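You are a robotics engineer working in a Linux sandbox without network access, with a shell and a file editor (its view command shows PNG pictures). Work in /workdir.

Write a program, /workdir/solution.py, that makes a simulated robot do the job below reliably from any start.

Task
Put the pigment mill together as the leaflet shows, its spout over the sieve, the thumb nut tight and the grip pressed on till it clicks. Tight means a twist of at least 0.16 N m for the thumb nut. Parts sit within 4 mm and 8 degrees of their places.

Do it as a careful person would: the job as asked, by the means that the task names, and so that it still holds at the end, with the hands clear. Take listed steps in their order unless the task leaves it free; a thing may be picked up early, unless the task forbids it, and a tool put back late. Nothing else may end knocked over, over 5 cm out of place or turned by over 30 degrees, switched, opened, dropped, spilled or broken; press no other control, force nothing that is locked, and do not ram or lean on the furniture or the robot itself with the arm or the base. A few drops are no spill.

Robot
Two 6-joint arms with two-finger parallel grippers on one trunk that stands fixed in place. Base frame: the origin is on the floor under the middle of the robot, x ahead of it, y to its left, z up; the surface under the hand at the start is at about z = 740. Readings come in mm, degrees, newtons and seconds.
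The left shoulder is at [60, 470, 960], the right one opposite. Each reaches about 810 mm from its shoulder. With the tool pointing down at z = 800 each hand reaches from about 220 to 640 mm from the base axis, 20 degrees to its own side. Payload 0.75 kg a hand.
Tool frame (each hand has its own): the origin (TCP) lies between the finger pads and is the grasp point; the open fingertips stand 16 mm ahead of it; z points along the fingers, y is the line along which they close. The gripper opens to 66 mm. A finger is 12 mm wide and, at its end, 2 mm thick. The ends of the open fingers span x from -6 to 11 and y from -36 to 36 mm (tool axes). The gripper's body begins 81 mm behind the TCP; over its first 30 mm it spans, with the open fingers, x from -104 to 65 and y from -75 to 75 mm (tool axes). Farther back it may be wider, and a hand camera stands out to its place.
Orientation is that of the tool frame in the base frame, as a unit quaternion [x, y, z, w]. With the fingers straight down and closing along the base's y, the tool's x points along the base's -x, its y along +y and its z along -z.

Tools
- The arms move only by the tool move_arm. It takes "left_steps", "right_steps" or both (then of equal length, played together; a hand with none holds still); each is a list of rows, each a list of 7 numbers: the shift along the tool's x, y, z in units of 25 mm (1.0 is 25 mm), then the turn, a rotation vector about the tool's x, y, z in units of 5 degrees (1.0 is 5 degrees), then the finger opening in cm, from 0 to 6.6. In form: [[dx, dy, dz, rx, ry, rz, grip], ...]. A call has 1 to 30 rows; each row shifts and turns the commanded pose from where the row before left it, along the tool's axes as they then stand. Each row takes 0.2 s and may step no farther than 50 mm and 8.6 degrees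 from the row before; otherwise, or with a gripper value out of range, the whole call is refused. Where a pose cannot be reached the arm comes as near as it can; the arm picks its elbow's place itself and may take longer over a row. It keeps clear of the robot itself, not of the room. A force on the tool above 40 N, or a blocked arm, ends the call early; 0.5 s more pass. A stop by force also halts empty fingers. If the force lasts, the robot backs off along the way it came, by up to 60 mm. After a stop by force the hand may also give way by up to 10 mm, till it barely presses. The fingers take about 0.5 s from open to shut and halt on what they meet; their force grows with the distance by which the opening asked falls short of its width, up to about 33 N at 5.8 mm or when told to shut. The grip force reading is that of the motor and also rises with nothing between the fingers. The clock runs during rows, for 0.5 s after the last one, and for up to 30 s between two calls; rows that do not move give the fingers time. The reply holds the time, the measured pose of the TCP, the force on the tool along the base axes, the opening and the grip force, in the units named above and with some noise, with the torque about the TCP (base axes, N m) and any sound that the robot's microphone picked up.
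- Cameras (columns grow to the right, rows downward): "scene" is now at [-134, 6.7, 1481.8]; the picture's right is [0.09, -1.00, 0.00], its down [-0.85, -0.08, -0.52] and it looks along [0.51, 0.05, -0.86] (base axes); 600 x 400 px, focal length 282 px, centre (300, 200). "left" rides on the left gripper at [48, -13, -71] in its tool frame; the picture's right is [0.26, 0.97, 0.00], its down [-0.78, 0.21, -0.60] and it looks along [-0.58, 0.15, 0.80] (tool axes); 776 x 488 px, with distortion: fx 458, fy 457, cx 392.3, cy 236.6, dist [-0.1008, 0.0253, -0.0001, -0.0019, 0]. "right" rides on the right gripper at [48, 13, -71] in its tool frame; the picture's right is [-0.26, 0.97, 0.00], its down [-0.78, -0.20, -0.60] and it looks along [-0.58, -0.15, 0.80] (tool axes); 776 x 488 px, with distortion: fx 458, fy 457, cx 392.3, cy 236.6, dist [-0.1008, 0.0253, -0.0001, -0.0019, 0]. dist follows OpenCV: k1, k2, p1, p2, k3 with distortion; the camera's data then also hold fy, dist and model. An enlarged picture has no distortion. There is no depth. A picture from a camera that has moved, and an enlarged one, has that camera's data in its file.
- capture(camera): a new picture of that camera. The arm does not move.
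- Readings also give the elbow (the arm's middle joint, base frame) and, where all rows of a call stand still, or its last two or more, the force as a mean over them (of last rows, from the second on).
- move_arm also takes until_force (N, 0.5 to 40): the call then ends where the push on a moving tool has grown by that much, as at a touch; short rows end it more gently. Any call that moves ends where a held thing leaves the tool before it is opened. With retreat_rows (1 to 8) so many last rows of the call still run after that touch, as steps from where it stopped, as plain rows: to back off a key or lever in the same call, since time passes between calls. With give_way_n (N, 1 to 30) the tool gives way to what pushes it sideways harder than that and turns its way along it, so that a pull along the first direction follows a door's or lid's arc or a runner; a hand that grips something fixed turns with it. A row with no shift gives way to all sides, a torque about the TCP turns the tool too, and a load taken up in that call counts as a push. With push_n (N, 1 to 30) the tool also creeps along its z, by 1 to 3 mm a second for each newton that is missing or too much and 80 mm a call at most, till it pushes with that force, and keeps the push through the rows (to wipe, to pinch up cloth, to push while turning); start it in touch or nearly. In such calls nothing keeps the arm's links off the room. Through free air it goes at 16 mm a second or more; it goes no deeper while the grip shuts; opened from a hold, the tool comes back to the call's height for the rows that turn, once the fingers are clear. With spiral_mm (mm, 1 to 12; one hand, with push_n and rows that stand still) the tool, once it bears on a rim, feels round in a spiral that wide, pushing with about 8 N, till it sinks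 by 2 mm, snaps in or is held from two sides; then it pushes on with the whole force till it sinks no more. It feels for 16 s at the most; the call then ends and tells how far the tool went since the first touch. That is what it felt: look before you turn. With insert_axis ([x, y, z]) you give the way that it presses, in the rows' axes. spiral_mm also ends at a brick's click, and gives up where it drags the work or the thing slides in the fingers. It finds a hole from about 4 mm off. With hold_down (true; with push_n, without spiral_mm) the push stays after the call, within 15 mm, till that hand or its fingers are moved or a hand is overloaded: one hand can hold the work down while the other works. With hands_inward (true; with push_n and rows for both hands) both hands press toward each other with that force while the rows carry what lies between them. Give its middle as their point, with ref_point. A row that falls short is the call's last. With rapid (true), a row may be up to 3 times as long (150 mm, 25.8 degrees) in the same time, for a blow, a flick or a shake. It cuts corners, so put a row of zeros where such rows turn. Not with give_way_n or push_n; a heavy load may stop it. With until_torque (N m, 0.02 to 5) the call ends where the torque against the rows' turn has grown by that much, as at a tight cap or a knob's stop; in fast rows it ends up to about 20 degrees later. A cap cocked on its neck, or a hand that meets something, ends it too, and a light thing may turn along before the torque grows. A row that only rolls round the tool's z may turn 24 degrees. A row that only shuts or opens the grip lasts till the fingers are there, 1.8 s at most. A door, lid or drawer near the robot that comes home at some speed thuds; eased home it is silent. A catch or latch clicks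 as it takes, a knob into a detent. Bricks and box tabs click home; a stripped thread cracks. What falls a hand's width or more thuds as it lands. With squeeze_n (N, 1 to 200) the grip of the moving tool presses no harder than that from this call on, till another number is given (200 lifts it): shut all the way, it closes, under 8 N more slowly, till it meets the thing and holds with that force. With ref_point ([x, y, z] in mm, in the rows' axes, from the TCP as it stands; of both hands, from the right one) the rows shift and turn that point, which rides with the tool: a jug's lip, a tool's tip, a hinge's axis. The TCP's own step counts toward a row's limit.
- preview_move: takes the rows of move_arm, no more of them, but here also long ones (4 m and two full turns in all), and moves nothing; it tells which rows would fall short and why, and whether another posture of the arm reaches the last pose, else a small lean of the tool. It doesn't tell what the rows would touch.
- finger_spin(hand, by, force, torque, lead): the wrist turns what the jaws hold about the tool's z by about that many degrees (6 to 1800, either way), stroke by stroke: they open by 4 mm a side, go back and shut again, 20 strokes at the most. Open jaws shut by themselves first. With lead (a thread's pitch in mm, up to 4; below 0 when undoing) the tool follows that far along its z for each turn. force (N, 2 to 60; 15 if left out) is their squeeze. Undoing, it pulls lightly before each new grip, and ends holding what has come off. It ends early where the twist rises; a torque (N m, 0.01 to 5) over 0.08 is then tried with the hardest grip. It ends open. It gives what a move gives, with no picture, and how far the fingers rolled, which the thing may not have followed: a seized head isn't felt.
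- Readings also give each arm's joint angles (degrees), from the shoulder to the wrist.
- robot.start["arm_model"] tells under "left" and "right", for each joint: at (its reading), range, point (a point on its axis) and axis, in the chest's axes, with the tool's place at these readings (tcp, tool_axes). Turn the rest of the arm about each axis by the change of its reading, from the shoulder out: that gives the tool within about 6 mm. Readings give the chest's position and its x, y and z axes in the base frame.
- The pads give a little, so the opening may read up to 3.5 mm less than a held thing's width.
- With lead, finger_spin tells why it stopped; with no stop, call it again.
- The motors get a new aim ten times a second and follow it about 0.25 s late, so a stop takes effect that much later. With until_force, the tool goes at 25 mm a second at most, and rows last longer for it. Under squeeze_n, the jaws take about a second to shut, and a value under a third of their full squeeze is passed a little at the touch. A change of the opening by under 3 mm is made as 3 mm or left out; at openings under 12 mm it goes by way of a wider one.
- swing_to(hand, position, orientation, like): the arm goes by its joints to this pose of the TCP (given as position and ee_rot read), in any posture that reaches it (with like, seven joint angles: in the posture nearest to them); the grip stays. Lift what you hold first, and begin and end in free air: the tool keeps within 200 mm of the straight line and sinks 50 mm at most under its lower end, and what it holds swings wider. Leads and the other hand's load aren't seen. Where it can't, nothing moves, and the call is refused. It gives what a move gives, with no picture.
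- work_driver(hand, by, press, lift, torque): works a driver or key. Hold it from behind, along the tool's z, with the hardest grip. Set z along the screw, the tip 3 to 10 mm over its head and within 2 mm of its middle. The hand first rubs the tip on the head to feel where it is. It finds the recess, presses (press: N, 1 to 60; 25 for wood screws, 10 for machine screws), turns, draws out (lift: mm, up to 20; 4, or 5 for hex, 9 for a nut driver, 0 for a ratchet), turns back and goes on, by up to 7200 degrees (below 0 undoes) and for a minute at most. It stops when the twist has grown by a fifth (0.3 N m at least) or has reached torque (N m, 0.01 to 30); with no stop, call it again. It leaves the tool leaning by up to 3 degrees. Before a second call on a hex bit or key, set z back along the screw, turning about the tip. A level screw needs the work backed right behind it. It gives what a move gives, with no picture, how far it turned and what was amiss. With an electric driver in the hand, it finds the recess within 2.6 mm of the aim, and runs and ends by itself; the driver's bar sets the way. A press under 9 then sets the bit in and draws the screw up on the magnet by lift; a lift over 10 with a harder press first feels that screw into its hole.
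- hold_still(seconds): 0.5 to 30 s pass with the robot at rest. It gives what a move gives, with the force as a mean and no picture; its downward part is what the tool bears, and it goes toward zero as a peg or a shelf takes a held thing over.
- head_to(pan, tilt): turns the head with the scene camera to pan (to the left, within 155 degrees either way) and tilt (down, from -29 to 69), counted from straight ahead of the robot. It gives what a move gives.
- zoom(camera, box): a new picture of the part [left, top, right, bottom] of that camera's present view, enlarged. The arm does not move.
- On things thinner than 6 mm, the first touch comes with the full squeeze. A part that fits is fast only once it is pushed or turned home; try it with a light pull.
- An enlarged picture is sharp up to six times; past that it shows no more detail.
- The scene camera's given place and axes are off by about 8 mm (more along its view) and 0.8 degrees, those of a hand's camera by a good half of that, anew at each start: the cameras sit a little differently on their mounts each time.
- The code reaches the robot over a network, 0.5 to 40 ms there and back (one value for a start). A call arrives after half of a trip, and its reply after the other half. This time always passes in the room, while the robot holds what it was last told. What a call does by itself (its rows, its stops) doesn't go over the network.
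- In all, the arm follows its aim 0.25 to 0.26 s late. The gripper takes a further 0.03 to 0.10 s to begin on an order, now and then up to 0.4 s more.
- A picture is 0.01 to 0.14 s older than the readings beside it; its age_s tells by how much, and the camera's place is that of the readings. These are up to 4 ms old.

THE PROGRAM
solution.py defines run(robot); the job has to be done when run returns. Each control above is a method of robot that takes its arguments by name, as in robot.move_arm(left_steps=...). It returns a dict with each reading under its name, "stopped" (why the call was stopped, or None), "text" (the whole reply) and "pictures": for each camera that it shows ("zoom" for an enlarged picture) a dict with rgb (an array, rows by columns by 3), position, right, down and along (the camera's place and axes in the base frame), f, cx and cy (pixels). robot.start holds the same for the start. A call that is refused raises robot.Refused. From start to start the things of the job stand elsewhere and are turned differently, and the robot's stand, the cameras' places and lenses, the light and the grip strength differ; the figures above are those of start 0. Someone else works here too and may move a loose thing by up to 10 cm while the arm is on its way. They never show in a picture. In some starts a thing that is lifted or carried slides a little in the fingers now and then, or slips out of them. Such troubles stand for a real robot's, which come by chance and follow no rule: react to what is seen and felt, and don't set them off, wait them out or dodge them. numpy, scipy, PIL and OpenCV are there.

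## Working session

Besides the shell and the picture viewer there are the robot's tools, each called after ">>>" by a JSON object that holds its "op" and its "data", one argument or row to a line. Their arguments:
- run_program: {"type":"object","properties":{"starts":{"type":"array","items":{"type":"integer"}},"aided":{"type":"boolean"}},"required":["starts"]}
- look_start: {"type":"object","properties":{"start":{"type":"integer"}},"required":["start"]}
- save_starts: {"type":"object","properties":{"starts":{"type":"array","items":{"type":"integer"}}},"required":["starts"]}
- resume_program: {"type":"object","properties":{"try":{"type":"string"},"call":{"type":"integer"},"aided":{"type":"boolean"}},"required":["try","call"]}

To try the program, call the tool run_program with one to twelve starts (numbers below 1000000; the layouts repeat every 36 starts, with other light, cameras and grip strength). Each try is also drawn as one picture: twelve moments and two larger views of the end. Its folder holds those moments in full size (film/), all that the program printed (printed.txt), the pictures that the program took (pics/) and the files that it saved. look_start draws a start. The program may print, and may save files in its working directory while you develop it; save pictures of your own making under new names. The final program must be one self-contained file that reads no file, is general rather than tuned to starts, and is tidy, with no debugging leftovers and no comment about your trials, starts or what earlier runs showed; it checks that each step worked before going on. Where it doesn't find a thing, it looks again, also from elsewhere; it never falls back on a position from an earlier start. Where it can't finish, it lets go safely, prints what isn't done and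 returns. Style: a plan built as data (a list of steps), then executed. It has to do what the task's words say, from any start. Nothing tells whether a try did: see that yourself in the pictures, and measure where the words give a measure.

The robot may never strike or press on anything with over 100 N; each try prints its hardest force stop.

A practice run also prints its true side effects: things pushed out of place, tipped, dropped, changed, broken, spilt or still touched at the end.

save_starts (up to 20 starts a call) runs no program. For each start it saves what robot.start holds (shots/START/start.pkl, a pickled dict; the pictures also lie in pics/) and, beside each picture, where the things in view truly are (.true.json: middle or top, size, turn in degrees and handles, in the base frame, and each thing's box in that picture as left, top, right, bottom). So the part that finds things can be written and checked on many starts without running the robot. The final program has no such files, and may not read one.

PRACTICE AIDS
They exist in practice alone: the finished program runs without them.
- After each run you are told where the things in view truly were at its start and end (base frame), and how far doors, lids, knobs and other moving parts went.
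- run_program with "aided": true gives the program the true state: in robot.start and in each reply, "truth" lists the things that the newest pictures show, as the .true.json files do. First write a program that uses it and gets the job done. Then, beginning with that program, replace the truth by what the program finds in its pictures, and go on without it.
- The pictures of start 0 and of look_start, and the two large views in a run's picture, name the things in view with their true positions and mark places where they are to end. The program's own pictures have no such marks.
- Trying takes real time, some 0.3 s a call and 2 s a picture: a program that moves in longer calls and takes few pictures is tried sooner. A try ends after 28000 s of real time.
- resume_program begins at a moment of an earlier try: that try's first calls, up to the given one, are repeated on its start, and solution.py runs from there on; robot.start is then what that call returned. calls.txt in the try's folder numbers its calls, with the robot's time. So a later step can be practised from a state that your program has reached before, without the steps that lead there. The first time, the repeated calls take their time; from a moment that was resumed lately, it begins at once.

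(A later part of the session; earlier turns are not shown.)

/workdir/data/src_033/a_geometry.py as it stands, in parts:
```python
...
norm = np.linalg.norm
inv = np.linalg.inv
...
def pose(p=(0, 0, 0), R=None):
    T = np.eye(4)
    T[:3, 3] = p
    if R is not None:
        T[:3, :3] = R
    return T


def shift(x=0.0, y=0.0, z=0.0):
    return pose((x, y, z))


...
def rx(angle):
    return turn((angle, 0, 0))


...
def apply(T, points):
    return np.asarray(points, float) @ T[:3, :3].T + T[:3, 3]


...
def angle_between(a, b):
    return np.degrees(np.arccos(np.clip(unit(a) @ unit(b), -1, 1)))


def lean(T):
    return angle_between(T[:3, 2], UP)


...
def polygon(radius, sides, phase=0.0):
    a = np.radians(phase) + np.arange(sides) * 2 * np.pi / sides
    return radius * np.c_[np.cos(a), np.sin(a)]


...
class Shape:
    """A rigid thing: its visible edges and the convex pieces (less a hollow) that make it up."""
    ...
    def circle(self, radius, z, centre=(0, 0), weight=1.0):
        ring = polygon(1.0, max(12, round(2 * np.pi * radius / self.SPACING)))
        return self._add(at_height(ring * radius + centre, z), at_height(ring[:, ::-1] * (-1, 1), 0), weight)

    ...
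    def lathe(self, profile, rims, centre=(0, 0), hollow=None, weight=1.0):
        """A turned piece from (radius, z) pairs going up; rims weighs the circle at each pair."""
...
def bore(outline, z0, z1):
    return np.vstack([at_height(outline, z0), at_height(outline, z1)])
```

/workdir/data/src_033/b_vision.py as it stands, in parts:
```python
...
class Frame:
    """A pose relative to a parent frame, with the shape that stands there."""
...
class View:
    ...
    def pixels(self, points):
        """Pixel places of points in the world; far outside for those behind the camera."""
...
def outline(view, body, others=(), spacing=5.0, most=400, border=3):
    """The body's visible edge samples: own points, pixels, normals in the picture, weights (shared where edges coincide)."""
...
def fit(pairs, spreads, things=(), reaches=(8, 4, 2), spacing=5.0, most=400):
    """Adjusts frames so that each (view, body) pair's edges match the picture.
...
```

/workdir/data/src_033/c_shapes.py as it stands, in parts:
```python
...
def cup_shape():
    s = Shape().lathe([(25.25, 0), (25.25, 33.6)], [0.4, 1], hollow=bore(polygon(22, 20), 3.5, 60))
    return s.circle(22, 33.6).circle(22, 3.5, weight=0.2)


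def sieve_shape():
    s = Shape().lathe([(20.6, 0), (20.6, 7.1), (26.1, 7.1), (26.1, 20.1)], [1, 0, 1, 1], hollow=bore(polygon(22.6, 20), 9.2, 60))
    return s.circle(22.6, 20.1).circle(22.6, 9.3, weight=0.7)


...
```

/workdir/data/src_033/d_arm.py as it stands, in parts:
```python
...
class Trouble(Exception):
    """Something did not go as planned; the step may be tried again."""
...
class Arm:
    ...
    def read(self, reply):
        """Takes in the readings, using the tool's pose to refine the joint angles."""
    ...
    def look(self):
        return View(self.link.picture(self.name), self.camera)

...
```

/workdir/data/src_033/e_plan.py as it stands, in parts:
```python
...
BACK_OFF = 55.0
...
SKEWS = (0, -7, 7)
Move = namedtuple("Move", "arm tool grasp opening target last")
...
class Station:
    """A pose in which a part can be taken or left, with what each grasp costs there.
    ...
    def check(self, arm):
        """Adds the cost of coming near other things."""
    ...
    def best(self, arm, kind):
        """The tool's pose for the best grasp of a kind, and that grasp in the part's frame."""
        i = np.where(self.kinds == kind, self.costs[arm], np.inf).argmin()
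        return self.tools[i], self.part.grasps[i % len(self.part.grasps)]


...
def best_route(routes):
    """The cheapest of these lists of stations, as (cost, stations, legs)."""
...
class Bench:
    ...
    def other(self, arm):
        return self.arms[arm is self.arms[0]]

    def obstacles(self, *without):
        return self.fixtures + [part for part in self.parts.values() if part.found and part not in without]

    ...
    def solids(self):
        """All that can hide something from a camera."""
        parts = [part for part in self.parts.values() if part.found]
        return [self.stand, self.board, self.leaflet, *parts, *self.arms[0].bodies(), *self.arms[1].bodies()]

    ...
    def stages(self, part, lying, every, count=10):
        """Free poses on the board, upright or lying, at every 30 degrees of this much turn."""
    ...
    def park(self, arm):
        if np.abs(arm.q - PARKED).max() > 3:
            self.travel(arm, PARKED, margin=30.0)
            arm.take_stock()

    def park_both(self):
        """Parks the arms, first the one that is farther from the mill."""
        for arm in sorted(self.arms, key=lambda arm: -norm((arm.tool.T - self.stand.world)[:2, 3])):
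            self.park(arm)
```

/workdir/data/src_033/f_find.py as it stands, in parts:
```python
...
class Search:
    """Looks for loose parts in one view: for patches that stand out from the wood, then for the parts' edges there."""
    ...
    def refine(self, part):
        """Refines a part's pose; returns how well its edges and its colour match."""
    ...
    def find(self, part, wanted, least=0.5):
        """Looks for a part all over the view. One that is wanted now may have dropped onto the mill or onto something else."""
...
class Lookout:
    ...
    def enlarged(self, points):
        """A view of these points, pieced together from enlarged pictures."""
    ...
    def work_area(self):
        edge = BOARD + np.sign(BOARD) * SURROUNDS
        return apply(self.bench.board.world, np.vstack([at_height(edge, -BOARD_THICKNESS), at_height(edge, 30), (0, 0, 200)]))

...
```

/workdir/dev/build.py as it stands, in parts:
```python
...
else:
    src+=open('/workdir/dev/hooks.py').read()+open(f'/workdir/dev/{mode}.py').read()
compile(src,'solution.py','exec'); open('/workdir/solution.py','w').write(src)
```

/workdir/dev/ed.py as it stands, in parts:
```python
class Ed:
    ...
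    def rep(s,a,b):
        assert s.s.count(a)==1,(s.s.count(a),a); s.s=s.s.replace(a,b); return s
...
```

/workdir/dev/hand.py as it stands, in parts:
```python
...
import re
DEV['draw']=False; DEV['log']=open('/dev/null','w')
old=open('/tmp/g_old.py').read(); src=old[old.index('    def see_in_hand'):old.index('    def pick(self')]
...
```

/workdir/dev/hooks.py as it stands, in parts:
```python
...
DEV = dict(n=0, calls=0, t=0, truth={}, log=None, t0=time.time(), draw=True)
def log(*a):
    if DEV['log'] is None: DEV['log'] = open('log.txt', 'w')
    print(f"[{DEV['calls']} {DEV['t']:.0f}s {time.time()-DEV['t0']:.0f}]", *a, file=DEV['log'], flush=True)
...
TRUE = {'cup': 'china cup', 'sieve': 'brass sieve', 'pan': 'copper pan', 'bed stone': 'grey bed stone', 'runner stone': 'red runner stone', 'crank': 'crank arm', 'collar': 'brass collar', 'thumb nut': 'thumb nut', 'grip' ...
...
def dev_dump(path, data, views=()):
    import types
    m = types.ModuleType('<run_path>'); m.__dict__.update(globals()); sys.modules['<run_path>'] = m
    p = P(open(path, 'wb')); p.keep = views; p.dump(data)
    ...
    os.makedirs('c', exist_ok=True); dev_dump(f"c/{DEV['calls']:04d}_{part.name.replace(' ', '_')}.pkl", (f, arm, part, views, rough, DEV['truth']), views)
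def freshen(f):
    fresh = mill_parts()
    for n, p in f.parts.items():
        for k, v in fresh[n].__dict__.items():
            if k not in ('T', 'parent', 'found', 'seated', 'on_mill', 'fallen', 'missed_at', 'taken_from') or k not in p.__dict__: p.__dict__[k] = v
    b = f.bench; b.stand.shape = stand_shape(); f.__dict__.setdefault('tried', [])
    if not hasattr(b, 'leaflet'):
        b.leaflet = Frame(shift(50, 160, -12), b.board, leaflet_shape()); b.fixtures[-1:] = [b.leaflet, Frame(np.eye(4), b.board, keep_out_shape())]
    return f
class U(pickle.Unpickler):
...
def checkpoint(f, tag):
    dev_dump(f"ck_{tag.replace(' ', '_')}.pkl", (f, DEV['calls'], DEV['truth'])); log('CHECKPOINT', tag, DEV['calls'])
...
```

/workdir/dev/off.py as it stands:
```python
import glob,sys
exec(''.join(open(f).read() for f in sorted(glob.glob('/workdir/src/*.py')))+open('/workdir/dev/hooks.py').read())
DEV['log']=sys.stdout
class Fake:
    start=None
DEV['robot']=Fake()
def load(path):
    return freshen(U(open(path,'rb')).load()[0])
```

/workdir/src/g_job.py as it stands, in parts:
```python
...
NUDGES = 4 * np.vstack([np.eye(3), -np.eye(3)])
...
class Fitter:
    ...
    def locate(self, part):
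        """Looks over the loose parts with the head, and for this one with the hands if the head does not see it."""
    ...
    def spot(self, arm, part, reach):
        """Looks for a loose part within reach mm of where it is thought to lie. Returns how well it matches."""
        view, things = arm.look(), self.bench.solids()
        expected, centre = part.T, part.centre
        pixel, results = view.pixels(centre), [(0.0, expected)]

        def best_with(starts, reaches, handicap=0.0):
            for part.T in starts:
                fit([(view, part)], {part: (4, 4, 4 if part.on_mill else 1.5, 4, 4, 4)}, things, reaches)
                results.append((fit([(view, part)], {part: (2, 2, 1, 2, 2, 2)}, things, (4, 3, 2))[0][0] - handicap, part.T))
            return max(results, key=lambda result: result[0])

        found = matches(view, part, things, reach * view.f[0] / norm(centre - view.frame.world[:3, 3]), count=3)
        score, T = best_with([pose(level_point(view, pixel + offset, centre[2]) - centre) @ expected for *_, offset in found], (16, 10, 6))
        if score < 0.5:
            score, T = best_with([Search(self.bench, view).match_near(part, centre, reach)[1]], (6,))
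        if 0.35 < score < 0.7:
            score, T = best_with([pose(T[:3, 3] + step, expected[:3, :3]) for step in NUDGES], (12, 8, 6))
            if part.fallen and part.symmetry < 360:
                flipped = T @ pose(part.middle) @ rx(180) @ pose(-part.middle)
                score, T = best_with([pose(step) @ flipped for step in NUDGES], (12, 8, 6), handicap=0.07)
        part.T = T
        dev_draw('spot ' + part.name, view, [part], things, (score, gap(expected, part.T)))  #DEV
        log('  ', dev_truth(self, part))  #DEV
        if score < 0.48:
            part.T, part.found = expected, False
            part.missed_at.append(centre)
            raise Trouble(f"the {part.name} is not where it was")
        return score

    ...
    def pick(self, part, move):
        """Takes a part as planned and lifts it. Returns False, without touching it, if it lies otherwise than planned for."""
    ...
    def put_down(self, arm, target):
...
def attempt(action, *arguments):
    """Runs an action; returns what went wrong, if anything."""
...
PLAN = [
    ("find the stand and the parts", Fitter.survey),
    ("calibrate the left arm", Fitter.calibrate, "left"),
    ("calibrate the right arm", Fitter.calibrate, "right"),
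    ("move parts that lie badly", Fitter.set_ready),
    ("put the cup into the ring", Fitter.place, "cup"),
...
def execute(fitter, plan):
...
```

View /tmp/m.jpg

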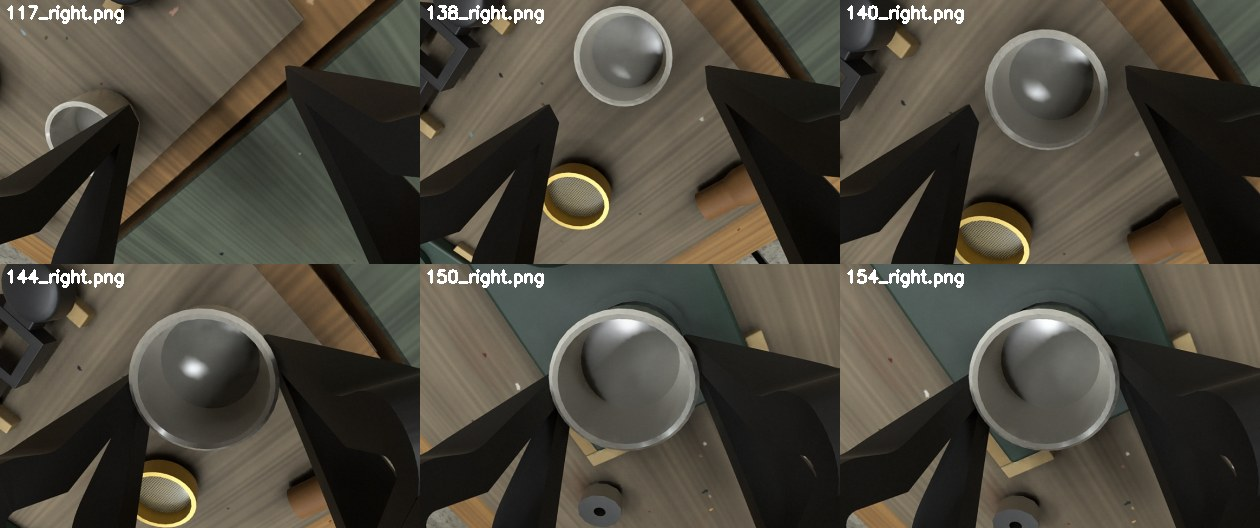

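```bash
cd /workdir
python3 - <<'E'
import sys; sys.path.insert(0,'dev')
from ed import Ed
with Ed('src/g_job.py') as e:
    e.rep("        expected, centre = part.T, part.centre\n","        dev_spot(self, arm, part, view, reach)  #DEV\n        expected, centre = part.T, part.centre\n")
with Ed('dev/hooks.py') as e:
    e.rep("def freshen(f):","def dev_spot(f, arm, part, view, reach):\n    if not DEV['draw']: return\n    os.makedirs('s', exist_ok=True); dev_dump(f\"s/{DEV['calls']:04d}_{part.name.replace(' ', '_')}.pkl\", (f, arm, part, view, reach, DEV['truth']), [view])\ndef freshen(f):")
E
cat > dev/flip.py <<'E'
def over(part, T): return T @ pose(part.middle) @ rx(180) @ pose(-part.middle)
def head_case(f, tag):
    f.bench.park_both(); v = f.lookout.enlarged(f.lookout.work_area())
    os.makedirs('h', exist_ok=True); dev_dump(f"h/{DEV['calls']:04d}_{tag}.pkl", (f, v, DEV['truth']), [v])
def looks(f, part, n):
    b = f.bench; st = Station(b.arms, part, part.world, b.obstacles(part), skews=SKEWS)
    for a in b.arms: st.check(a)
    opts = [(a, i) for a in b.arms for i in np.flatnonzero(st.costs[a] < 6)]
    for k in b.random.permutation(len(opts))[:n]:
        a, i = opts[k]; b.park(b.other(a)); a.opening = part.opening
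        if attempt(b.reach, a, st.tools[i] @ shift(z=-BACK_OFF)) is None: dev_spot(f, a, part, a.look(), 25)
def leg(f, part):
    b = f.bench; things = b.obstacles(part)
    here = Station(b.arms, part, part.world, things, skews=SKEWS)
    ends = [Station(b.arms, part, over(part, T), things) for T in b.stages(part, False, 0, 6)]
    routes = [[here, e] for e in ends] if lean(part.world) > 45 else [[here, Station(b.arms, part, T, things), e] for T in b.stages(part, True, 360, 3) for e in ends[:3]]
    cost, stations, legs = best_route(routes); log('flip route', part.name, cost)
    if not np.isfinite(cost): raise Trouble('no route')
    _, arm, kind = legs[0]; tool, grasp = here.best(arm, kind)
    move = Move(arm, tool, grasp, here.opening, stations[1].best(arm, kind)[0] @ inv(grasp), False)
    if f.pick(part, move): f.put_down(arm, move.target)
def turn_over(f, part):
    for _ in range(4):
        looks(f, part, 2)
        if lean(part.world) > 140: return
        leg(f, part); head_case(f, part.name[:3])
def body(robot):
    f = Fitter(robot); execute(f, PLAN[:4]); head_case(f, 'all')
    k = int(re.findall(r'\d+', os.getcwd())[-1]) % 3
    for n in ['cup', ('sieve', 'runner stone', 'thumb nut')[k], ('thumb nut', 'bed stone', 'sieve')[k]]:
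        f.locate(f.parts[n])
        if n == 'cup' and lean(f.parts[n].world) > 140: log('FALSE FLIP'); f.parts[n].T = over(f.parts[n], f.parts[n].T)
        t = attempt(turn_over, f, f.parts[n])
        if t: print(n, t); attempt(f.free_hands)
    f.bench.park_both(); checkpoint(f, 'flipped')
E
python3 dev/build.py flip; python3 - <<'E'
import json,glob,cv2,numpy as np
ims=[]
for r in ('031_start108','031_start112','031_start121'):
    p=sorted(glob.glob(f'/workdir/runs/{r}/v/*spot_bed*'))[-1]; ims.append(cv2.resize(cv2.imread(p),(600,377),interpolation=cv2.INTER_AREA))
cv2.imwrite('/tmp/m.jpg',np.hstack(ims))
E
```

```text
(no output)
```

View /tmp/m.jpg

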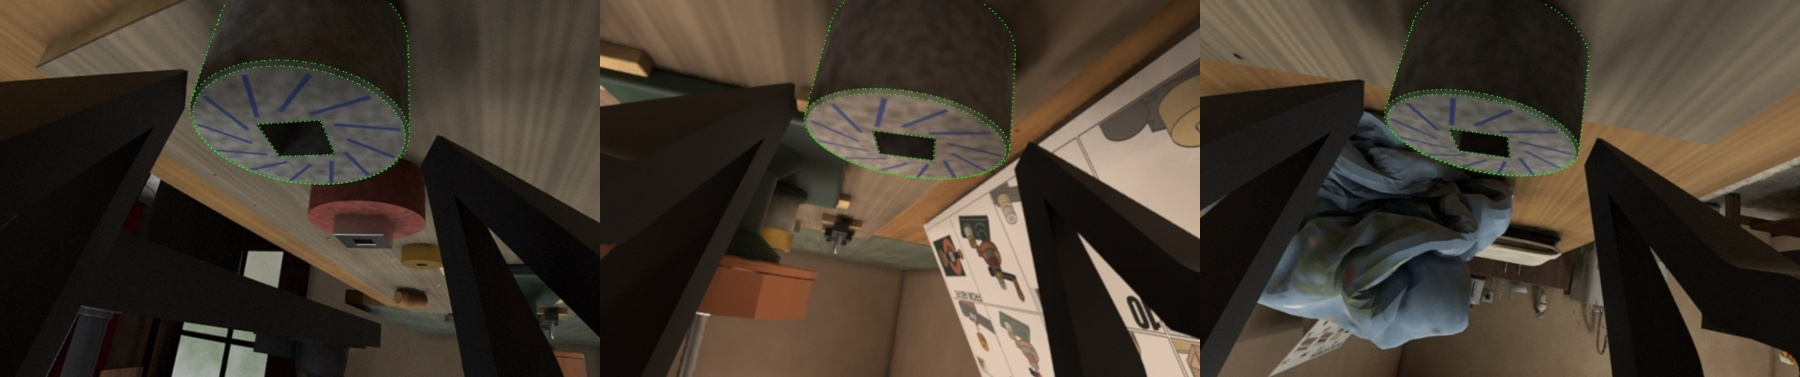

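>>> {"op": "run_program", "data": {
  "starts": [33,69,139,140,164,166],
  "aided": true
}}

```text
start 33: the program ran to its end; ended at 510 s after 335 calls; force stops 0; side effects: none; picture: runs/034_start33/film.png
truly, at the start (base frame, mm): china cup middle [447.0, -121.0, 769.0], turned 168.0 degrees; brass sieve middle [356.0, 223.0, 762.0], turned -126.0 degrees; copper pan middle [584.0, 480.0, 763.0], turned 166.0 degrees; grey bed stone middle [417.0, 406.0, 768.0], turned -169.0 degrees; red runner stone middle [405.0, 317.0, 769.0], turned -107.0 degrees; crank arm middle [539.0, -103.0, 780.0], turned -90.0 degrees; brass collar middle [513.0, 368.0, 759.0], turned 125.0 degrees; thumb nut middle [401.0, -14.0, 760.0], turned -171.0 degrees; wooden grip middle [455.0, -290.0, 753.0], turned 137.0 degrees; mill stand middle [474.0, 150.0, 835.0], turned -90.0 degrees; mill work board middle [444.0, 155.0, 751.0], turned -90.0 degrees; mill leaflet middle [735.0, 168.0, 873.0], turned -86.0 degrees
truly, at the end (base frame, mm): china cup middle [377.0, -141.0, 769.0], turned 168.0 degrees; brass sieve middle [458.0, -161.0, 762.0], turned -87.0 degrees; copper pan middle [584.0, 480.0, 763.0], turned 166.0 degrees; grey bed stone middle [417.0, 406.0, 768.0], turned -169.0 degrees; red runner stone middle [405.0, 317.0, 769.0], turned -107.0 degrees; crank arm middle [539.0, -103.0, 780.0], turned -90.0 degrees; brass collar middle [513.0, 368.0, 759.0], turned 125.0 degrees; thumb nut middle [324.0, -194.0, 760.0], turned -150.0 degrees; wooden grip middle [353.0, -58.0, 765.0], turned 84.0 degrees
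The mill is put together.
cup the cup is not where it was

start 69: the program ran to its end; ended at 582 s after 394 calls; force stops 0; side effects: none; picture: runs/034_start69/film.png
truly, at the start (base frame, mm): china cup middle [447.0, -121.0, 769.0], turned 168.0 degrees; brass sieve middle [356.0, 223.0, 762.0], turned -126.0 degrees; copper pan middle [585.0, 480.0, 763.0], turned 166.0 degrees; grey bed stone middle [417.0, 406.0, 768.0], turned -169.0 degrees; red runner stone middle [405.0, 317.0, 769.0], turned -107.0 degrees; crank arm middle [539.0, -103.0, 780.0], turned -90.0 degrees; brass collar middle [513.0, 368.0, 759.0], turned 125.0 degrees; thumb nut middle [401.0, -14.0, 760.0], turned -171.0 degrees; wooden grip middle [454.0, -290.0, 753.0], turned 137.0 degrees; mill stand middle [474.0, 150.0, 835.0], turned -90.0 degrees; mill work board middle [444.0, 155.0, 751.0], turned -90.0 degrees
truly, at the end (base frame, mm): china cup middle [349.0, 114.0, 769.0], turned 96.0 degrees; brass sieve middle [348.0, -143.0, 762.0], turned 173.0 degrees; copper pan middle [585.0, 480.0, 763.0], turned 166.0 degrees; grey bed stone middle [417.0, 406.0, 768.0], turned -169.0 degrees; red runner stone middle [405.0, 317.0, 769.0], turned -107.0 degrees; crank arm middle [539.0, -103.0, 780.0], turned -90.0 degrees; brass collar middle [513.0, 368.0, 759.0], turned 125.0 degrees; thumb nut middle [355.0, 21.0, 760.0], turned -165.0 degrees; wooden grip middle [351.0, -60.0, 765.0], turned 84.0 degrees
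The mill is put together.

start 139: the program ran to its end; ended at 431 s after 325 calls; force stops 0; side effects: none; picture: runs/034_start139/film.png
truly, at the start (base frame, mm): china cup middle [434.0, -173.0, 769.0], turned -161.0 degrees; brass sieve middle [482.0, -377.0, 762.0], turned -144.0 degrees; copper pan middle [567.0, 309.0, 763.0], turned 152.0 degrees; grey bed stone middle [435.0, 326.0, 768.0], turned 153.0 degrees; red runner stone middle [384.0, 161.0, 769.0], turned 26.0 degrees; crank arm middle [539.0, -253.0, 780.0], turned -90.0 degrees; brass collar middle [442.0, 230.0, 759.0], turned 173.0 degrees; thumb nut middle [368.0, -31.0, 760.0], turned 24.0 degrees; wooden grip middle [321.0, -158.0, 765.0], turned -128.0 degrees; mill stand middle [474.0, 0.0, 835.0], turned -90.0 degrees; mill work board middle [444.0, 5.0, 751.0], turned -90.0 degrees; blue work t-shirt middle [482.0, 553.0, 784.0], its own corners (two of the hem, then the upper outer ends) [[576.0, 561.0, 744.0], [471.0, 534.0, 742.0], [563.0, 681.0, 752.0], [551.0, 493.0, 741.0]], the middle of its top edge [372.0, 584.0, 744.0], 12% lying open
truly, at the end (base frame, mm): china cup middle [410.0, -173.0, 769.0], turned -15.0 degrees; brass sieve middle [482.0, -377.0, 762.0], turned -144.0 degrees; copper pan middle [567.0, 309.0, 763.0], turned 152.0 degrees; grey bed stone middle [435.0, 326.0, 768.0], turned 153.0 degrees; red runner stone middle [475.0, 158.0, 769.0], turned 161.0 degrees; crank arm middle [539.0, -253.0, 780.0], turned -90.0 degrees; brass collar middle [442.0, 230.0, 759.0], turned 173.0 degrees; thumb nut middle [368.0, -31.0, 760.0], turned 24.0 degrees; wooden grip middle [326.0, -162.0, 765.0], turned -48.0 degrees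; blue work t-shirt middle [482.0, 553.0, 784.0], its own corners (two of the hem, then the upper outer ends) [[576.0, 561.0, 744.0], [471.0, 534.0, 742.0], [563.0, 681.0, 752.0], [551.0, 493.0, 741.0]], the middle of its top edge [372.0, 584.0, 744.0], 12% lying open
The mill is put together.
bed stone no route

start 140: the program ran to its end; ended at 395 s after 298 calls; force stops 0; side effects: none; picture: runs/034_start140/film.png
truly, at the start (base frame, mm): china cup middle [405.0, -165.0, 769.0], turned -165.0 degrees; brass sieve middle [503.0, -282.0, 762.0], turned -159.0 degrees; copper pan middle [544.0, 142.0, 763.0], turned -67.0 degrees; grey bed stone middle [494.0, 280.0, 768.0], turned 106.0 degrees; red runner stone middle [590.0, 281.0, 769.0], turned -46.0 degrees; crank arm middle [589.0, -303.0, 780.0], turned -90.0 degrees; brass collar middle [669.0, 254.0, 747.0], turned -26.0 degrees; thumb nut middle [436.0, -50.0, 760.0], turned -173.0 degrees; wooden grip middle [430.0, -287.0, 765.0], turned -93.0 degrees; mill stand middle [524.0, -50.0, 835.0], turned -90.0 degrees; mill work board middle [494.0, -45.0, 751.0], turned -90.0 degrees
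truly, at the end (base frame, mm): china cup middle [407.0, -167.0, 769.0], turned -164.0 degrees; brass sieve middle [387.0, 234.0, 762.0], turned -57.0 degrees; copper pan middle [544.0, 142.0, 763.0], turned -67.0 degrees; grey bed stone middle [494.0, 280.0, 768.0], turned 106.0 degrees; red runner stone middle [590.0, 281.0, 769.0], turned -46.0 degrees; crank arm middle [589.0, -304.0, 780.0], turned -90.0 degrees; brass collar middle [669.0, 254.0, 747.0], turned -26.0 degrees; thumb nut middle [436.0, -48.0, 760.0], turned -175.0 degrees; wooden grip middle [436.0, -288.0, 765.0], turned -13.0 degrees
The mill is put together.
cup the right arm was stopped: stopped in row 9 (right hand): the held thing left the tool; the commanded pose is now the measured one
thumb nut the right arm was stopped: stopped in row 8 (right hand): the held thing left the tool; the commanded pose is now the measured one

start 164: the program ran to its end; ended at 567 s after 404 calls; force stops 0; side effects: none; picture: runs/034_start164/film.png
truly, at the start (base frame, mm): china cup middle [365.0, -111.0, 769.0], turned 146.0 degrees; brass sieve middle [284.0, -257.0, 758.0], turned 173.0 degrees; copper pan middle [541.0, 304.0, 763.0], turned -75.0 degrees; grey bed stone middle [406.0, 275.0, 768.0], turned -90.0 degrees; red runner stone middle [347.0, 195.0, 769.0], turned -32.0 degrees; crank arm middle [539.0, -303.0, 780.0], turned -90.0 degrees; brass collar middle [402.0, 93.0, 759.0], turned 140.0 degrees; thumb nut middle [321.0, -2.0, 760.0], turned -161.0 degrees; wooden grip middle [410.0, -214.0, 765.0], turned -91.0 degrees; mill stand middle [474.0, -50.0, 835.0], turned -90.0 degrees; mill work board middle [444.0, -45.0, 751.0], turned -90.0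 degrees; blue work t-shirt middle [482.0, 502.0, 784.0], its own corners (two of the hem, then the upper outer ends) [[576.0, 510.0, 744.0], [472.0, 483.0, 742.0], [563.0, 631.0, 752.0], [551.0, 443.0, 741.0]], the middle of its top edge [372.0, 534.0, 744.0], 12% lying open; mill leaflet middle [738.0, -65.0, 873.0], turned -99.0 degrees
truly, at the end (base frame, mm): china cup middle [323.0, -215.0, 769.0], turned 64.0 degrees; brass sieve middle [339.0, -167.0, 762.0], turned -53.0 degrees; copper pan middle [541.0, 304.0, 763.0], turned -75.0 degrees; grey bed stone middle [406.0, 275.0, 768.0], turned -90.0 degrees; red runner stone middle [347.0, 195.0, 769.0], turned -32.0 degrees; crank arm middle [539.0, -303.0, 780.0], turned -90.0 degrees; brass collar middle [402.0, 93.0, 759.0], turned 140.0 degrees; thumb nut middle [325.0, 82.0, 760.0], turned 124.0 degrees; wooden grip middle [416.0, -214.0, 765.0], turned -12.0 degrees; blue work t-shirt middle [482.0, 502.0, 784.0], its own corners (two of the hem, then the upper outer ends) [[576.0, 510.0, 744.0], [472.0, 483.0, 742.0], [563.0, 631.0, 752.0], [551.0, 443.0, 741.0]], the middle of its top edge [372.0, 534.0, 744.0], 12% lying open
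The mill is put together.

start 166: the program ran to its end; ended at 391 s after 306 calls; force stops 0; side effects: none; picture: runs/034_start166/film.png
truly, at the start (base frame, mm): china cup middle [281.0, -327.0, 765.0], turned 98.0 degrees; brass sieve middle [449.0, -205.0, 762.0], turned -13.0 degrees; copper pan middle [553.0, 436.0, 763.0], turned 169.0 degrees; grey bed stone middle [420.0, 448.0, 768.0], turned 130.0 degrees; red runner stone middle [423.0, 237.0, 769.0], turned -172.0 degrees; crank arm middle [539.0, -203.0, 780.0], turned -90.0 degrees; brass collar middle [355.0, 233.0, 759.0], turned 61.0 degrees; thumb nut middle [312.0, -260.0, 760.0], turned -32.0 degrees; wooden grip middle [309.0, -29.0, 765.0], turned -160.0 degrees; mill stand middle [474.0, 50.0, 835.0], turned -90.0 degrees; mill work board middle [444.0, 55.0, 751.0], turned -90.0 degrees; blue work t-shirt middle [482.0, 603.0, 784.0], its own corners (two of the hem, then the upper outer ends) [[576.0, 611.0, 744.0], [471.0, 584.0, 742.0], [562.0, 731.0, 752.0], [551.0, 543.0, 741.0]], the middle of its top edge [372.0, 634.0, 744.0], 12% lying open; mill leaflet middle [722.0, 75.0, 873.0], turned -90.0 degrees
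truly, at the end (base frame, mm): china cup middle [336.0, -7.0, 769.0], turned -8.0 degrees; brass sieve middle [449.0, -205.0, 762.0], turned -13.0 degrees; copper pan middle [553.0, 436.0, 763.0], turned 169.0 degrees; grey bed stone middle [420.0, 448.0, 768.0], turned 130.0 degrees; red runner stone middle [341.0, 2.0, 814.0], turned 3.0 degrees; crank arm middle [539.0, -203.0, 780.0], turned -90.0 degrees; brass collar middle [355.0, 233.0, 759.0], turned 61.0 degrees; thumb nut middle [312.0, -260.0, 760.0], turned -32.0 degrees; wooden grip middle [337.0, -83.0, 765.0], turned 33.0 degrees; blue work t-shirt middle [482.0, 603.0, 784.0], its own corners (two of the hem, then the upper outer ends) [[576.0, 611.0, 744.0], [471.0, 584.0, 742.0], [562.0, 731.0, 752.0], [551.0, 543.0, 741.0]], the middle of its top edge [372.0, 634.0, 744.0], 12% lying open
The mill is put together.
runner stone the left arm fell short
bed stone no route
```

```bash
cd /workdir && grep -E "find|confirm|flip|TROUBLE|FALSE" runs/034_start166/log.txt | cut -c1-130 | tail -n 14; cat > dev/fl0.py <<'E'
exec(open('/workdir/dev/off.py').read())
import collections
C=collections.Counter()
for p in sorted(glob.glob('runs/034*/s/*.pkl')):
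    f,arm,part,view,reach,T=U(open(p,'rb')).load(); t=T[TRUE[part.name]]
    C[part.name,int(round(t['tilt']/90)*90),int(round(lean(part.world)/90)*90)]+=1
print(sorted(C.items()))
E
python3 dev/fl0.py; ls runs/034*/h | tr '\n' ' '
```

```text
[39 13s 52] find collar 0.89 [364.18 229.63 758.69] 1.0 
[39 13s 53] find thumb nut 0.8 [ 323.09 -263.84  760.21] 1.0 
[39 13s 54] find grip 0.81 [319.17 -32.87 764.36] 84.0 
[162 170s 259] flip route cup 7.48585188661741
[199 227s 320] flip route cup 2.8288576932851086
[256 289s 388] confirm cup 0.41 [-3.31 -1.2   1.04 -0.17  3.54  0.01]
[256 289s 390] find cup 0.7 [ 652.26 -121.93  765.51] 86.0 
[260 304s 410] flip route runner stone 7.329631145997938
[277 345s 458] TROUBLE turn_over (<<run_path>.Fitter object at 0x7ff5733b6270>, <<run_path>.Part object at 0x7ff5627807d0>) the le
[296 353s 468] confirm runner stone 0.36 [-4.11 -1.76 -0.13  0.61 -0.63  1.49]
[296 353s 471] find runner stone 0.43 [353.    -1.21 780.98] 90.0 
[301 370s 518] flip route bed stone inf
[301 370s 518] TROUBLE turn_over (<<run_path>.Fitter object at 0x7ff5733b6270>, <<run_path>.Part object at 0x7ff562780690>) no rou
[306 391s 757] CHECKPOINT flipped 306
[(('bed stone', 0, 0), 4), (('cup', 0, 0), 23), (('cup', 90, 90), 16), (('cup', 180, 180), 8), (('grip', 90, 90), 6), (('runner stone', 0, 0), 8), (('runner stone', 90, 90), 4), (('runner stone', 180, 180), 2), (('sieve', 0, 0), 16), (('sieve', 90, 90), 16), (('sieve', 180, 180), 8), (('thumb nut', 0, 0), 16), (('thumb nut', 90, 90), 12), (('thumb nut', 180, 180), 6)]
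runs/034_start139/h: 0111_all.pkl 0162_cup.pkl 0199_cup.pkl 0257_run.pkl 0295_run.pkl  runs/034_start140/h: 0127_all.pkl 0251_sie.pkl 0292_sie.pkl  runs/034_start164/h: 0111_all.pkl 0164_cup.pkl 0202_cup.pkl 0262_thu.pkl 0302_thu.pkl 0361_sie.pkl 0397_sie.pkl  runs/034_start166/h: 0142_all.pkl 0195_cup.pkl 0233_cup.pkl  runs/034_start33/h: 0127_all.pkl 0196_sie.pkl 0229_sie.pkl 0291_thu.pkl 0328_thu.pkl  runs/034_start69/h: 0128_all.pkl 0174_cup.pkl 0209_cup.pkl 0264_sie.pkl 0298_sie.pkl 0352_thu.pkl 0388_thu.pkl 
```

```bash
cd /workdir && cat > dev/fh.py <<'E'
# head search on turned-over parts
exec(open('/workdir/dev/off.py').read())
DEV['log']=open('/dev/null','w'); ims=[]
def crop(v,p,T,W=260,H=200,dots=True):
    c=v.pixels(apply(T,p.middle)); k=1.6; M=np.float32([[k,0,W/2-k*c[0]],[0,k,H/2-k*c[1]]])
    im=cv2.warpAffine(np.ascontiguousarray(v.rgb),M,(W,H),flags=cv2.INTER_CUBIC)
    if dots:
        for q in outline(v,Frame(T,shape=p.shape),(),6)[1]: cv2.circle(im,tuple(np.round(M@np.r_[q,1]).astype(int).tolist()),1,(0,255,0),-1)
    return im[...,::-1]
for path in sorted(glob.glob('runs/034*/h/*.pkl')):
    tag=path[-7:-4]
    if tag not in sys.argv[1:]: continue
    f,v,T=U(open(path,'rb')).load(); freshen(f); p=[q for n,q in f.parts.items() if n[:3]==tag][0]
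    known=p.world; S=Search(f.bench,v); p.fallen=True; p.missed_at=[]
    s0=S.refine(p); j0=DEV.get('judge'); p.T=known@pose(p.middle)@rx(180)@pose(-p.middle); s1=S.refine(p); p.found=False; S.find(p,False)
    ok=norm(p.centre-apply(known,p.middle))<8 and angle_between(p.T[:3,2],known[:3,2])<25
    print(path[14:-4],T[TRUE[p.name]]['tilt'],f"true {s0:.2f}",j0,f"flipped {s1:.2f} find {DEV['score']:.2f}",'ok' if ok else f'WRONG {norm(p.centre-apply(known,p.middle)):.0f} {angle_between(p.T[:3,2],known[:3,2]):.0f}')
    ims.append(crop(v,p,known,dots=False))
    if not ok: ims.append(crop(v,p,p.T))
while len(ims)%6: ims.append(ims[0]*0)
cv2.imwrite('/tmp/m.jpg',np.vstack([np.hstack(ims[i:i+6]) for i in range(0,len(ims),6)]))
E
python3 dev/fh.py cup sie run thu
```

```text
139/h/0162_cup 90 true 0.70 [0.7  0.83 1.  ] flipped 0.56 find 0.67 ok
139/h/0199_cup 180 true 0.45 [0.45 0.83 1.  ] flipped 0.45 find 0.65 WRONG 444 96
139/h/0257_run 90 true 0.37 [0.37 0.54 1.  ] flipped 0.19 find 0.79 ok
139/h/0295_run 180 true 0.93 [0.93 0.83 1.  ] flipped 0.28 find 0.86 ok
140/h/0251_sie 97 true 0.44 [0.44 0.63 1.  ] flipped 0.27 find 0.67 ok
140/h/0292_sie 180 true 0.85 [0.85 0.67 1.  ] flipped 0.50 find 0.82 ok
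164/h/0164_cup 90 true 0.54 [0.54 0.8  1.  ] flipped 0.38 find 0.72 WRONG 336 105
164/h/0202_cup 180 true 0.55 [0.55 0.74 1.  ] flipped 0.49 find 0.72 WRONG 306 94
164/h/0262_thu 90 true 0.55 [0.55 0.58 1.  ] flipped 0.24 find 0.50 WRONG 3 166
164/h/0302_thu 180 true 0.76 [0.76 0.84 1.  ] flipped 0.53 find 0.74 ok
164/h/0361_sie 90 true 0.81 [0.81 0.65 1.  ] flipped 0.30 find 0.78 ok
164/h/0397_sie 180 true 0.83 [0.83 0.7  1.  ] flipped 0.53 find 0.79 ok
166/h/0195_cup 90 true 0.50 [0.5  0.59 1.  ] flipped 0.45 find 0.70 WRONG 363 7
166/h/0233_cup 180 true 0.41 [0.41 0.78 1.  ] flipped 0.50 find 0.70 WRONG 327 94
33/h/0196_sie 97 true 0.60 [0.6  0.72 1.  ] flipped 0.31 find 0.58 ok
33/h/0229_sie 180 true 0.85 [0.85 0.7  1.  ] flipped 0.39 find 0.82 ok
33/h/0291_thu 90 true 0.50 [0.5  0.63 1.  ] flipped 0.26 find 0.48 WRONG 3 176
33/h/0328_thu 180 true 0.73 [0.73 0.84 1.  ] flipped 0.50 find 0.69 ok
69/h/0174_cup 90 true 0.69 [0.69 0.74 1.  ] flipped 0.75 find 0.72 WRONG 4 178
69/h/0209_cup 180 true 0.46 [0.46 0.76 1.  ] flipped 0.50 find 0.65 WRONG 347 95
69/h/0264_sie 97 true 0.50 [0.5  0.57 1.  ] flipped 0.43 find 0.69 WRONG 10 7
69/h/0298_sie 180 true 0.83 [0.83 0.71 1.  ] flipped 0.42 find 0.79 ok
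69/h/0352_thu 90 true 0.53 [0.53 0.48 1.  ] flipped 0.41 find 0.57 ok
69/h/0388_thu 180 true 0.78 [0.78 0.85 1.  ] flipped 0.54 find 0.67 ok
```

View /tmp/m.jpg

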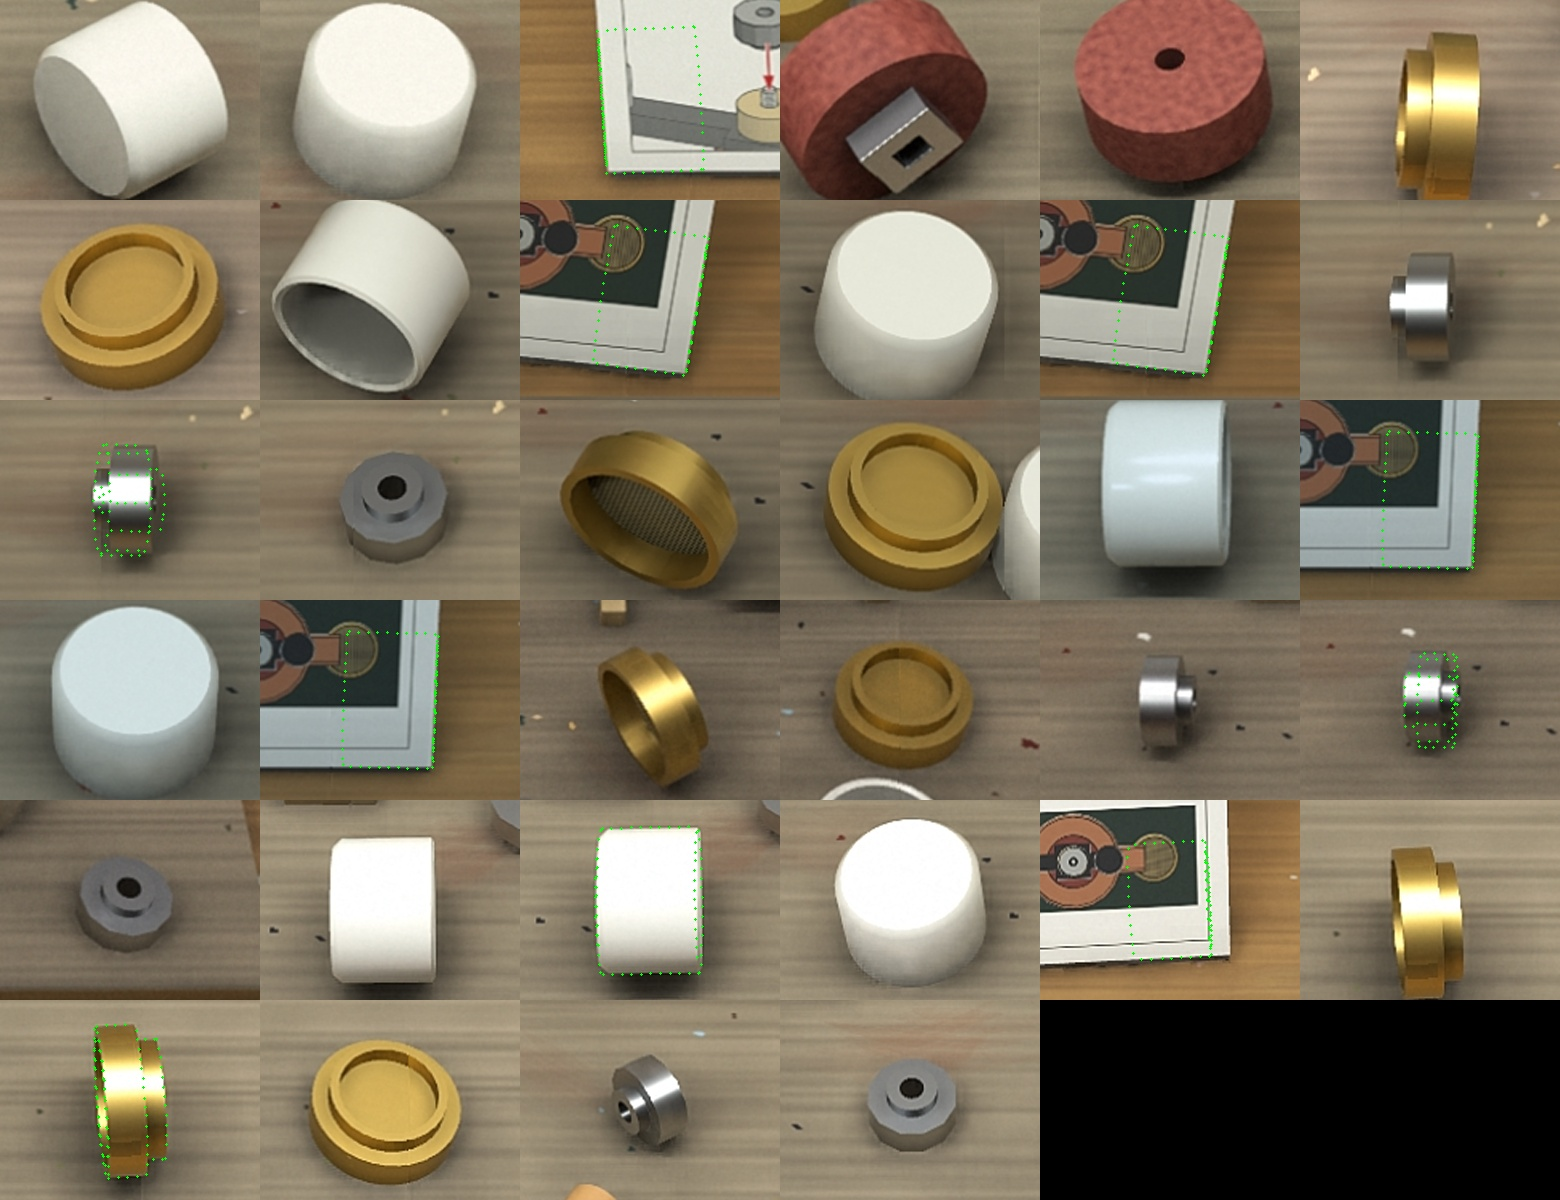

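```bash
cd /workdir && cat > dev/fcup.py <<'E'
exec(open('/workdir/dev/off.py').read())
DEV['log']=open('/dev/null','w'); DEV['draw']=False
def cup(rb,hb,rt,ht,R,ri):
    s=Shape().lathe([(rb,0),(R,hb),(R,33.6-ht),(rt,33.6)],[1,1,1,1],hollow=bore(polygon(ri,20),3.5,60)); return s.circle(ri,33.6)
cases=[]
for p in sorted(glob.glob('runs/034*/s/*cup.pkl')):
    f,arm,part,view,reach,T=U(open(p,'rb')).load(); freshen(f); arm.look=lambda: view
    if T['china cup']['tilt']<45 and len([c for c in cases if c[3]<45])>=7: continue
    try: f.spot(arm,part,25)
    except Trouble: print('lost',p); continue
    cases.append((view,part,f.bench.solids(),T['china cup']['tilt'],part.T))
def total(x):
    sh=cup(*x); out=[]
    for v,p,th,tilt,T in cases:
        p.shape=sh; p.T=T; fit([(v,p)],{p:(3,3)},th,(8,5)); s,n=fit([(v,p)],{p:(2,2)},th,(3,2))[0]; out.append(s)
    return np.mean(out)
x=np.array([22.7,2.5,24.6,0.7,25.25,22.0]); best=total(x); print(len(cases),best)
for d in (0.6,0.3,0.15):
    for i in range(6):
        for sg in (1,-1):
            while True:
                y=x.copy(); y[i]+=sg*d
                if y[3]<0.05: break
                s=total(y)
                if s>best: best,x=s,y
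                else: break
    print(d,x,round(best,3),flush=True)
E
python3 dev/fcup.py
```

```text
lost runs/034_start69/s/0211_cup.pkl
30 0.5771223477853163
0.6 [22.7   3.1  25.2   0.1  25.25 22.  ] 0.682
0.3 [22.7   3.1  25.2   0.1  25.25 22.  ] 0.682
0.15 [22.7  3.1 25.2  0.1 25.1 22. ] 0.682
```

```bash
cd /workdir && python3 - <<'E'
import sys; sys.path.insert(0,'dev')
from ed import Ed
with Ed('src/c_shapes.py') as e:
    e.rep("lathe([(25.25, 0), (25.25, 33.6)], [0.4, 1], hollow","lathe([(22.7, 0), (25.2, 3.1), (25.2, 33.6)], [0.6, 0.3, 1], hollow")
    e.rep("    return s.circle(22.6, 20.1).circle(22.6, 9.3, weight=0.7)","    return s.circle(22.6, 20.1).circle(22.6, 9.3, weight=0.7).circle(17.6, 0)")
E
cat > dev/fs.py <<'E'
# true against flipped hypothesis in the hand's views
exec(open('/workdir/dev/off.py').read())
DEV['log']=open('/dev/null','w'); DEV['draw']=False
import collections
def over(part, T): return T @ pose(part.middle) @ rx(180) @ pose(-part.middle)
R=collections.defaultdict(list)
for p in sorted(glob.glob('runs/034*/s/*.pkl')):
    if not any(a in p[-18:] for a in sys.argv[1:]): continue
    f,arm,part,view,reach,T=U(open(p,'rb')).load(); freshen(f); arm.look=lambda: view; part.fallen=False
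    try: f.spot(arm,part,25)
    except Trouble: print('lost',p); continue
    th=f.bench.solids(); T0=part.T; res=[]
    for start in (T0,over(part,T0)):
        best=(-1,)
        for step in [np.zeros(3),*NUDGES]:
            part.T=pose(step)@start
            fit([(view,part)],{part:(4,4,1.5,4,4,4)},th,(12,8,6)); s,n=fit([(view,part)],{part:(2,2,1,2,2,2)},th,(4,3,2))[0]
            if s>best[0]: best=(s,n)
        res.append(best)
    (a,n),(b,m)=res
    R[part.name,int(round(T[TRUE[part.name]]['tilt']/90)*90)].append(f"{a:.2f}/{b:.2f}:{((a-.3)*n-(b-.3)*m)/max(n,m):+.2f}")
for k,v in sorted(R.items()): print(k,*v)
E
(python3 dev/fs.py cup runner > /tmp/a.txt & python3 dev/fs.py sieve nut grip bed > /tmp/b.txt; wait); cat /tmp/a.txt /tmp/b.txt
```

```text
lost runs/034_start33/s/0141_cup.pkl
lost runs/034_start33/s/0143_cup.pkl
lost runs/034_start33/s/0145_cup.pkl
('cup', 0) 0.92/0.68:+0.28 0.89/0.62:+0.37 0.86/0.61:+0.29 0.89/0.56:+0.40 0.90/0.68:+0.33 0.91/0.63:+0.36 0.92/0.68:+0.35 0.92/0.64:+0.37 0.88/0.57:+0.39 0.92/0.66:+0.36 0.89/0.65:+0.33 0.91/0.62:+0.38 0.89/0.70:+0.24 0.82/0.60:+0.26 0.90/0.62:+0.32 0.90/0.61:+0.35 0.86/0.56:+0.34 0.86/0.46:+0.44 0.61/0.60:+0.06 0.54/0.47:+0.00
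('cup', 90) 0.68/0.73:-0.04 0.61/0.67:-0.08 0.78/0.44:+0.26 0.77/0.45:+0.24 0.59/0.66:+0.01 0.71/0.69:+0.10 0.77/0.43:+0.27 0.75/0.44:+0.24 0.74/0.69:+0.03 0.73/0.53:+0.12 0.74/0.42:+0.25 0.76/0.46:+0.23 0.84/0.72:+0.19 0.69/0.42:+0.20 0.75/0.44:+0.25 0.76/0.47:+0.22
('cup', 180) 0.65/0.45:+0.12 0.74/0.48:+0.22 0.66/0.47:+0.13 0.75/0.48:+0.20 0.74/0.49:+0.18 0.68/0.44:+0.16 0.54/0.41:+0.07 0.75/0.47:+0.22
('runner stone', 0) 0.90/0.83:+0.32 0.86/0.30:+0.56 0.93/0.88:+0.30 0.87/0.81:+0.29 0.85/0.84:+0.23 0.88/0.84:+0.30 0.83/0.42:+0.45 0.80/0.36:+0.45
('runner stone', 90) 0.95/0.33:+0.41 0.90/0.36:+0.43 0.92/0.30:+0.48 0.91/0.32:+0.50
('runner stone', 180) 0.91/0.30:+0.48 0.91/0.30:+0.43
lost runs/034_start140/s/0253_sieve.pkl
lost runs/034_start164/s/0399_sieve.pkl
lost runs/034_start33/s/0200_sieve.pkl
('bed stone', 0) 0.74/0.69:+0.19 0.85/0.71:+0.29 0.77/0.71:+0.21 0.86/0.70:+0.30
('grip', 90) 0.85/0.38:+0.47 0.83/0.37:+0.47 0.85/0.32:+0.45 0.79/0.31:+0.48 0.78/0.34:+0.43 0.73/0.34:+0.40
('sieve', 0) 0.91/0.70:+0.24 0.91/0.68:+0.25 0.84/0.51:+0.33 0.85/0.46:+0.41 0.81/0.56:+0.22 0.81/0.48:+0.35 0.80/0.52:+0.26 0.77/0.48:+0.30 0.90/0.55:+0.37 0.90/0.63:+0.23 0.90/0.59:+0.27 0.90/0.53:+0.36 0.86/0.56:+0.29 0.86/0.53:+0.30 0.88/0.52:+0.40 0.87/0.38:+0.51
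('sieve', 90) 0.77/0.42:+0.36 0.81/0.56:+0.26 0.70/0.54:+0.16 0.74/0.34:+0.36 0.76/0.39:+0.29 0.74/0.55:+0.21 0.68/0.37:+0.31 0.70/0.39:+0.33 0.79/0.53:+0.28 0.70/0.33:+0.37 0.69/0.39:+0.22 0.67/0.54:+0.15 0.73/0.54:+0.20 0.64/0.53:+0.11
('sieve', 180) 0.86/0.50:+0.43 0.69/0.58:+0.13 0.85/0.46:+0.32 0.85/0.52:+0.29 0.85/0.52:+0.29 0.77/0.44:+0.29 0.62/0.55:+0.09
('thumb nut', 0) 0.82/0.52:+0.18 0.85/0.54:+0.30 0.86/0.46:+0.29 0.88/0.46:+0.31 0.85/0.52:+0.33 0.80/0.47:+0.29 0.84/0.50:+0.27 0.80/0.45:+0.33 0.85/0.63:+0.18 0.93/0.68:+0.16 0.87/0.50:+0.24 0.88/0.50:+0.31 0.95/0.65:+0.19 0.79/0.56:+0.18 0.69/0.48:+0.19 0.72/0.44:+0.26
('thumb nut', 90) 0.58/0.37:+0.21 0.74/0.42:+0.28 0.59/0.45:+0.16 0.60/0.41:+0.20 0.72/0.57:+0.21 0.69/0.39:+0.25 0.73/0.60:+0.21 0.63/0.61:+0.10 0.68/0.44:+0.15 0.63/0.41:+0.21 0.67/0.54:+0.19 0.56/0.53:+0.09
('thumb nut', 180) 0.78/0.40:+0.36 0.78/0.48:+0.31 0.72/0.54:+0.24 0.74/0.42:+0.34 0.72/0.55:+0.22 0.71/0.55:+0.23
```

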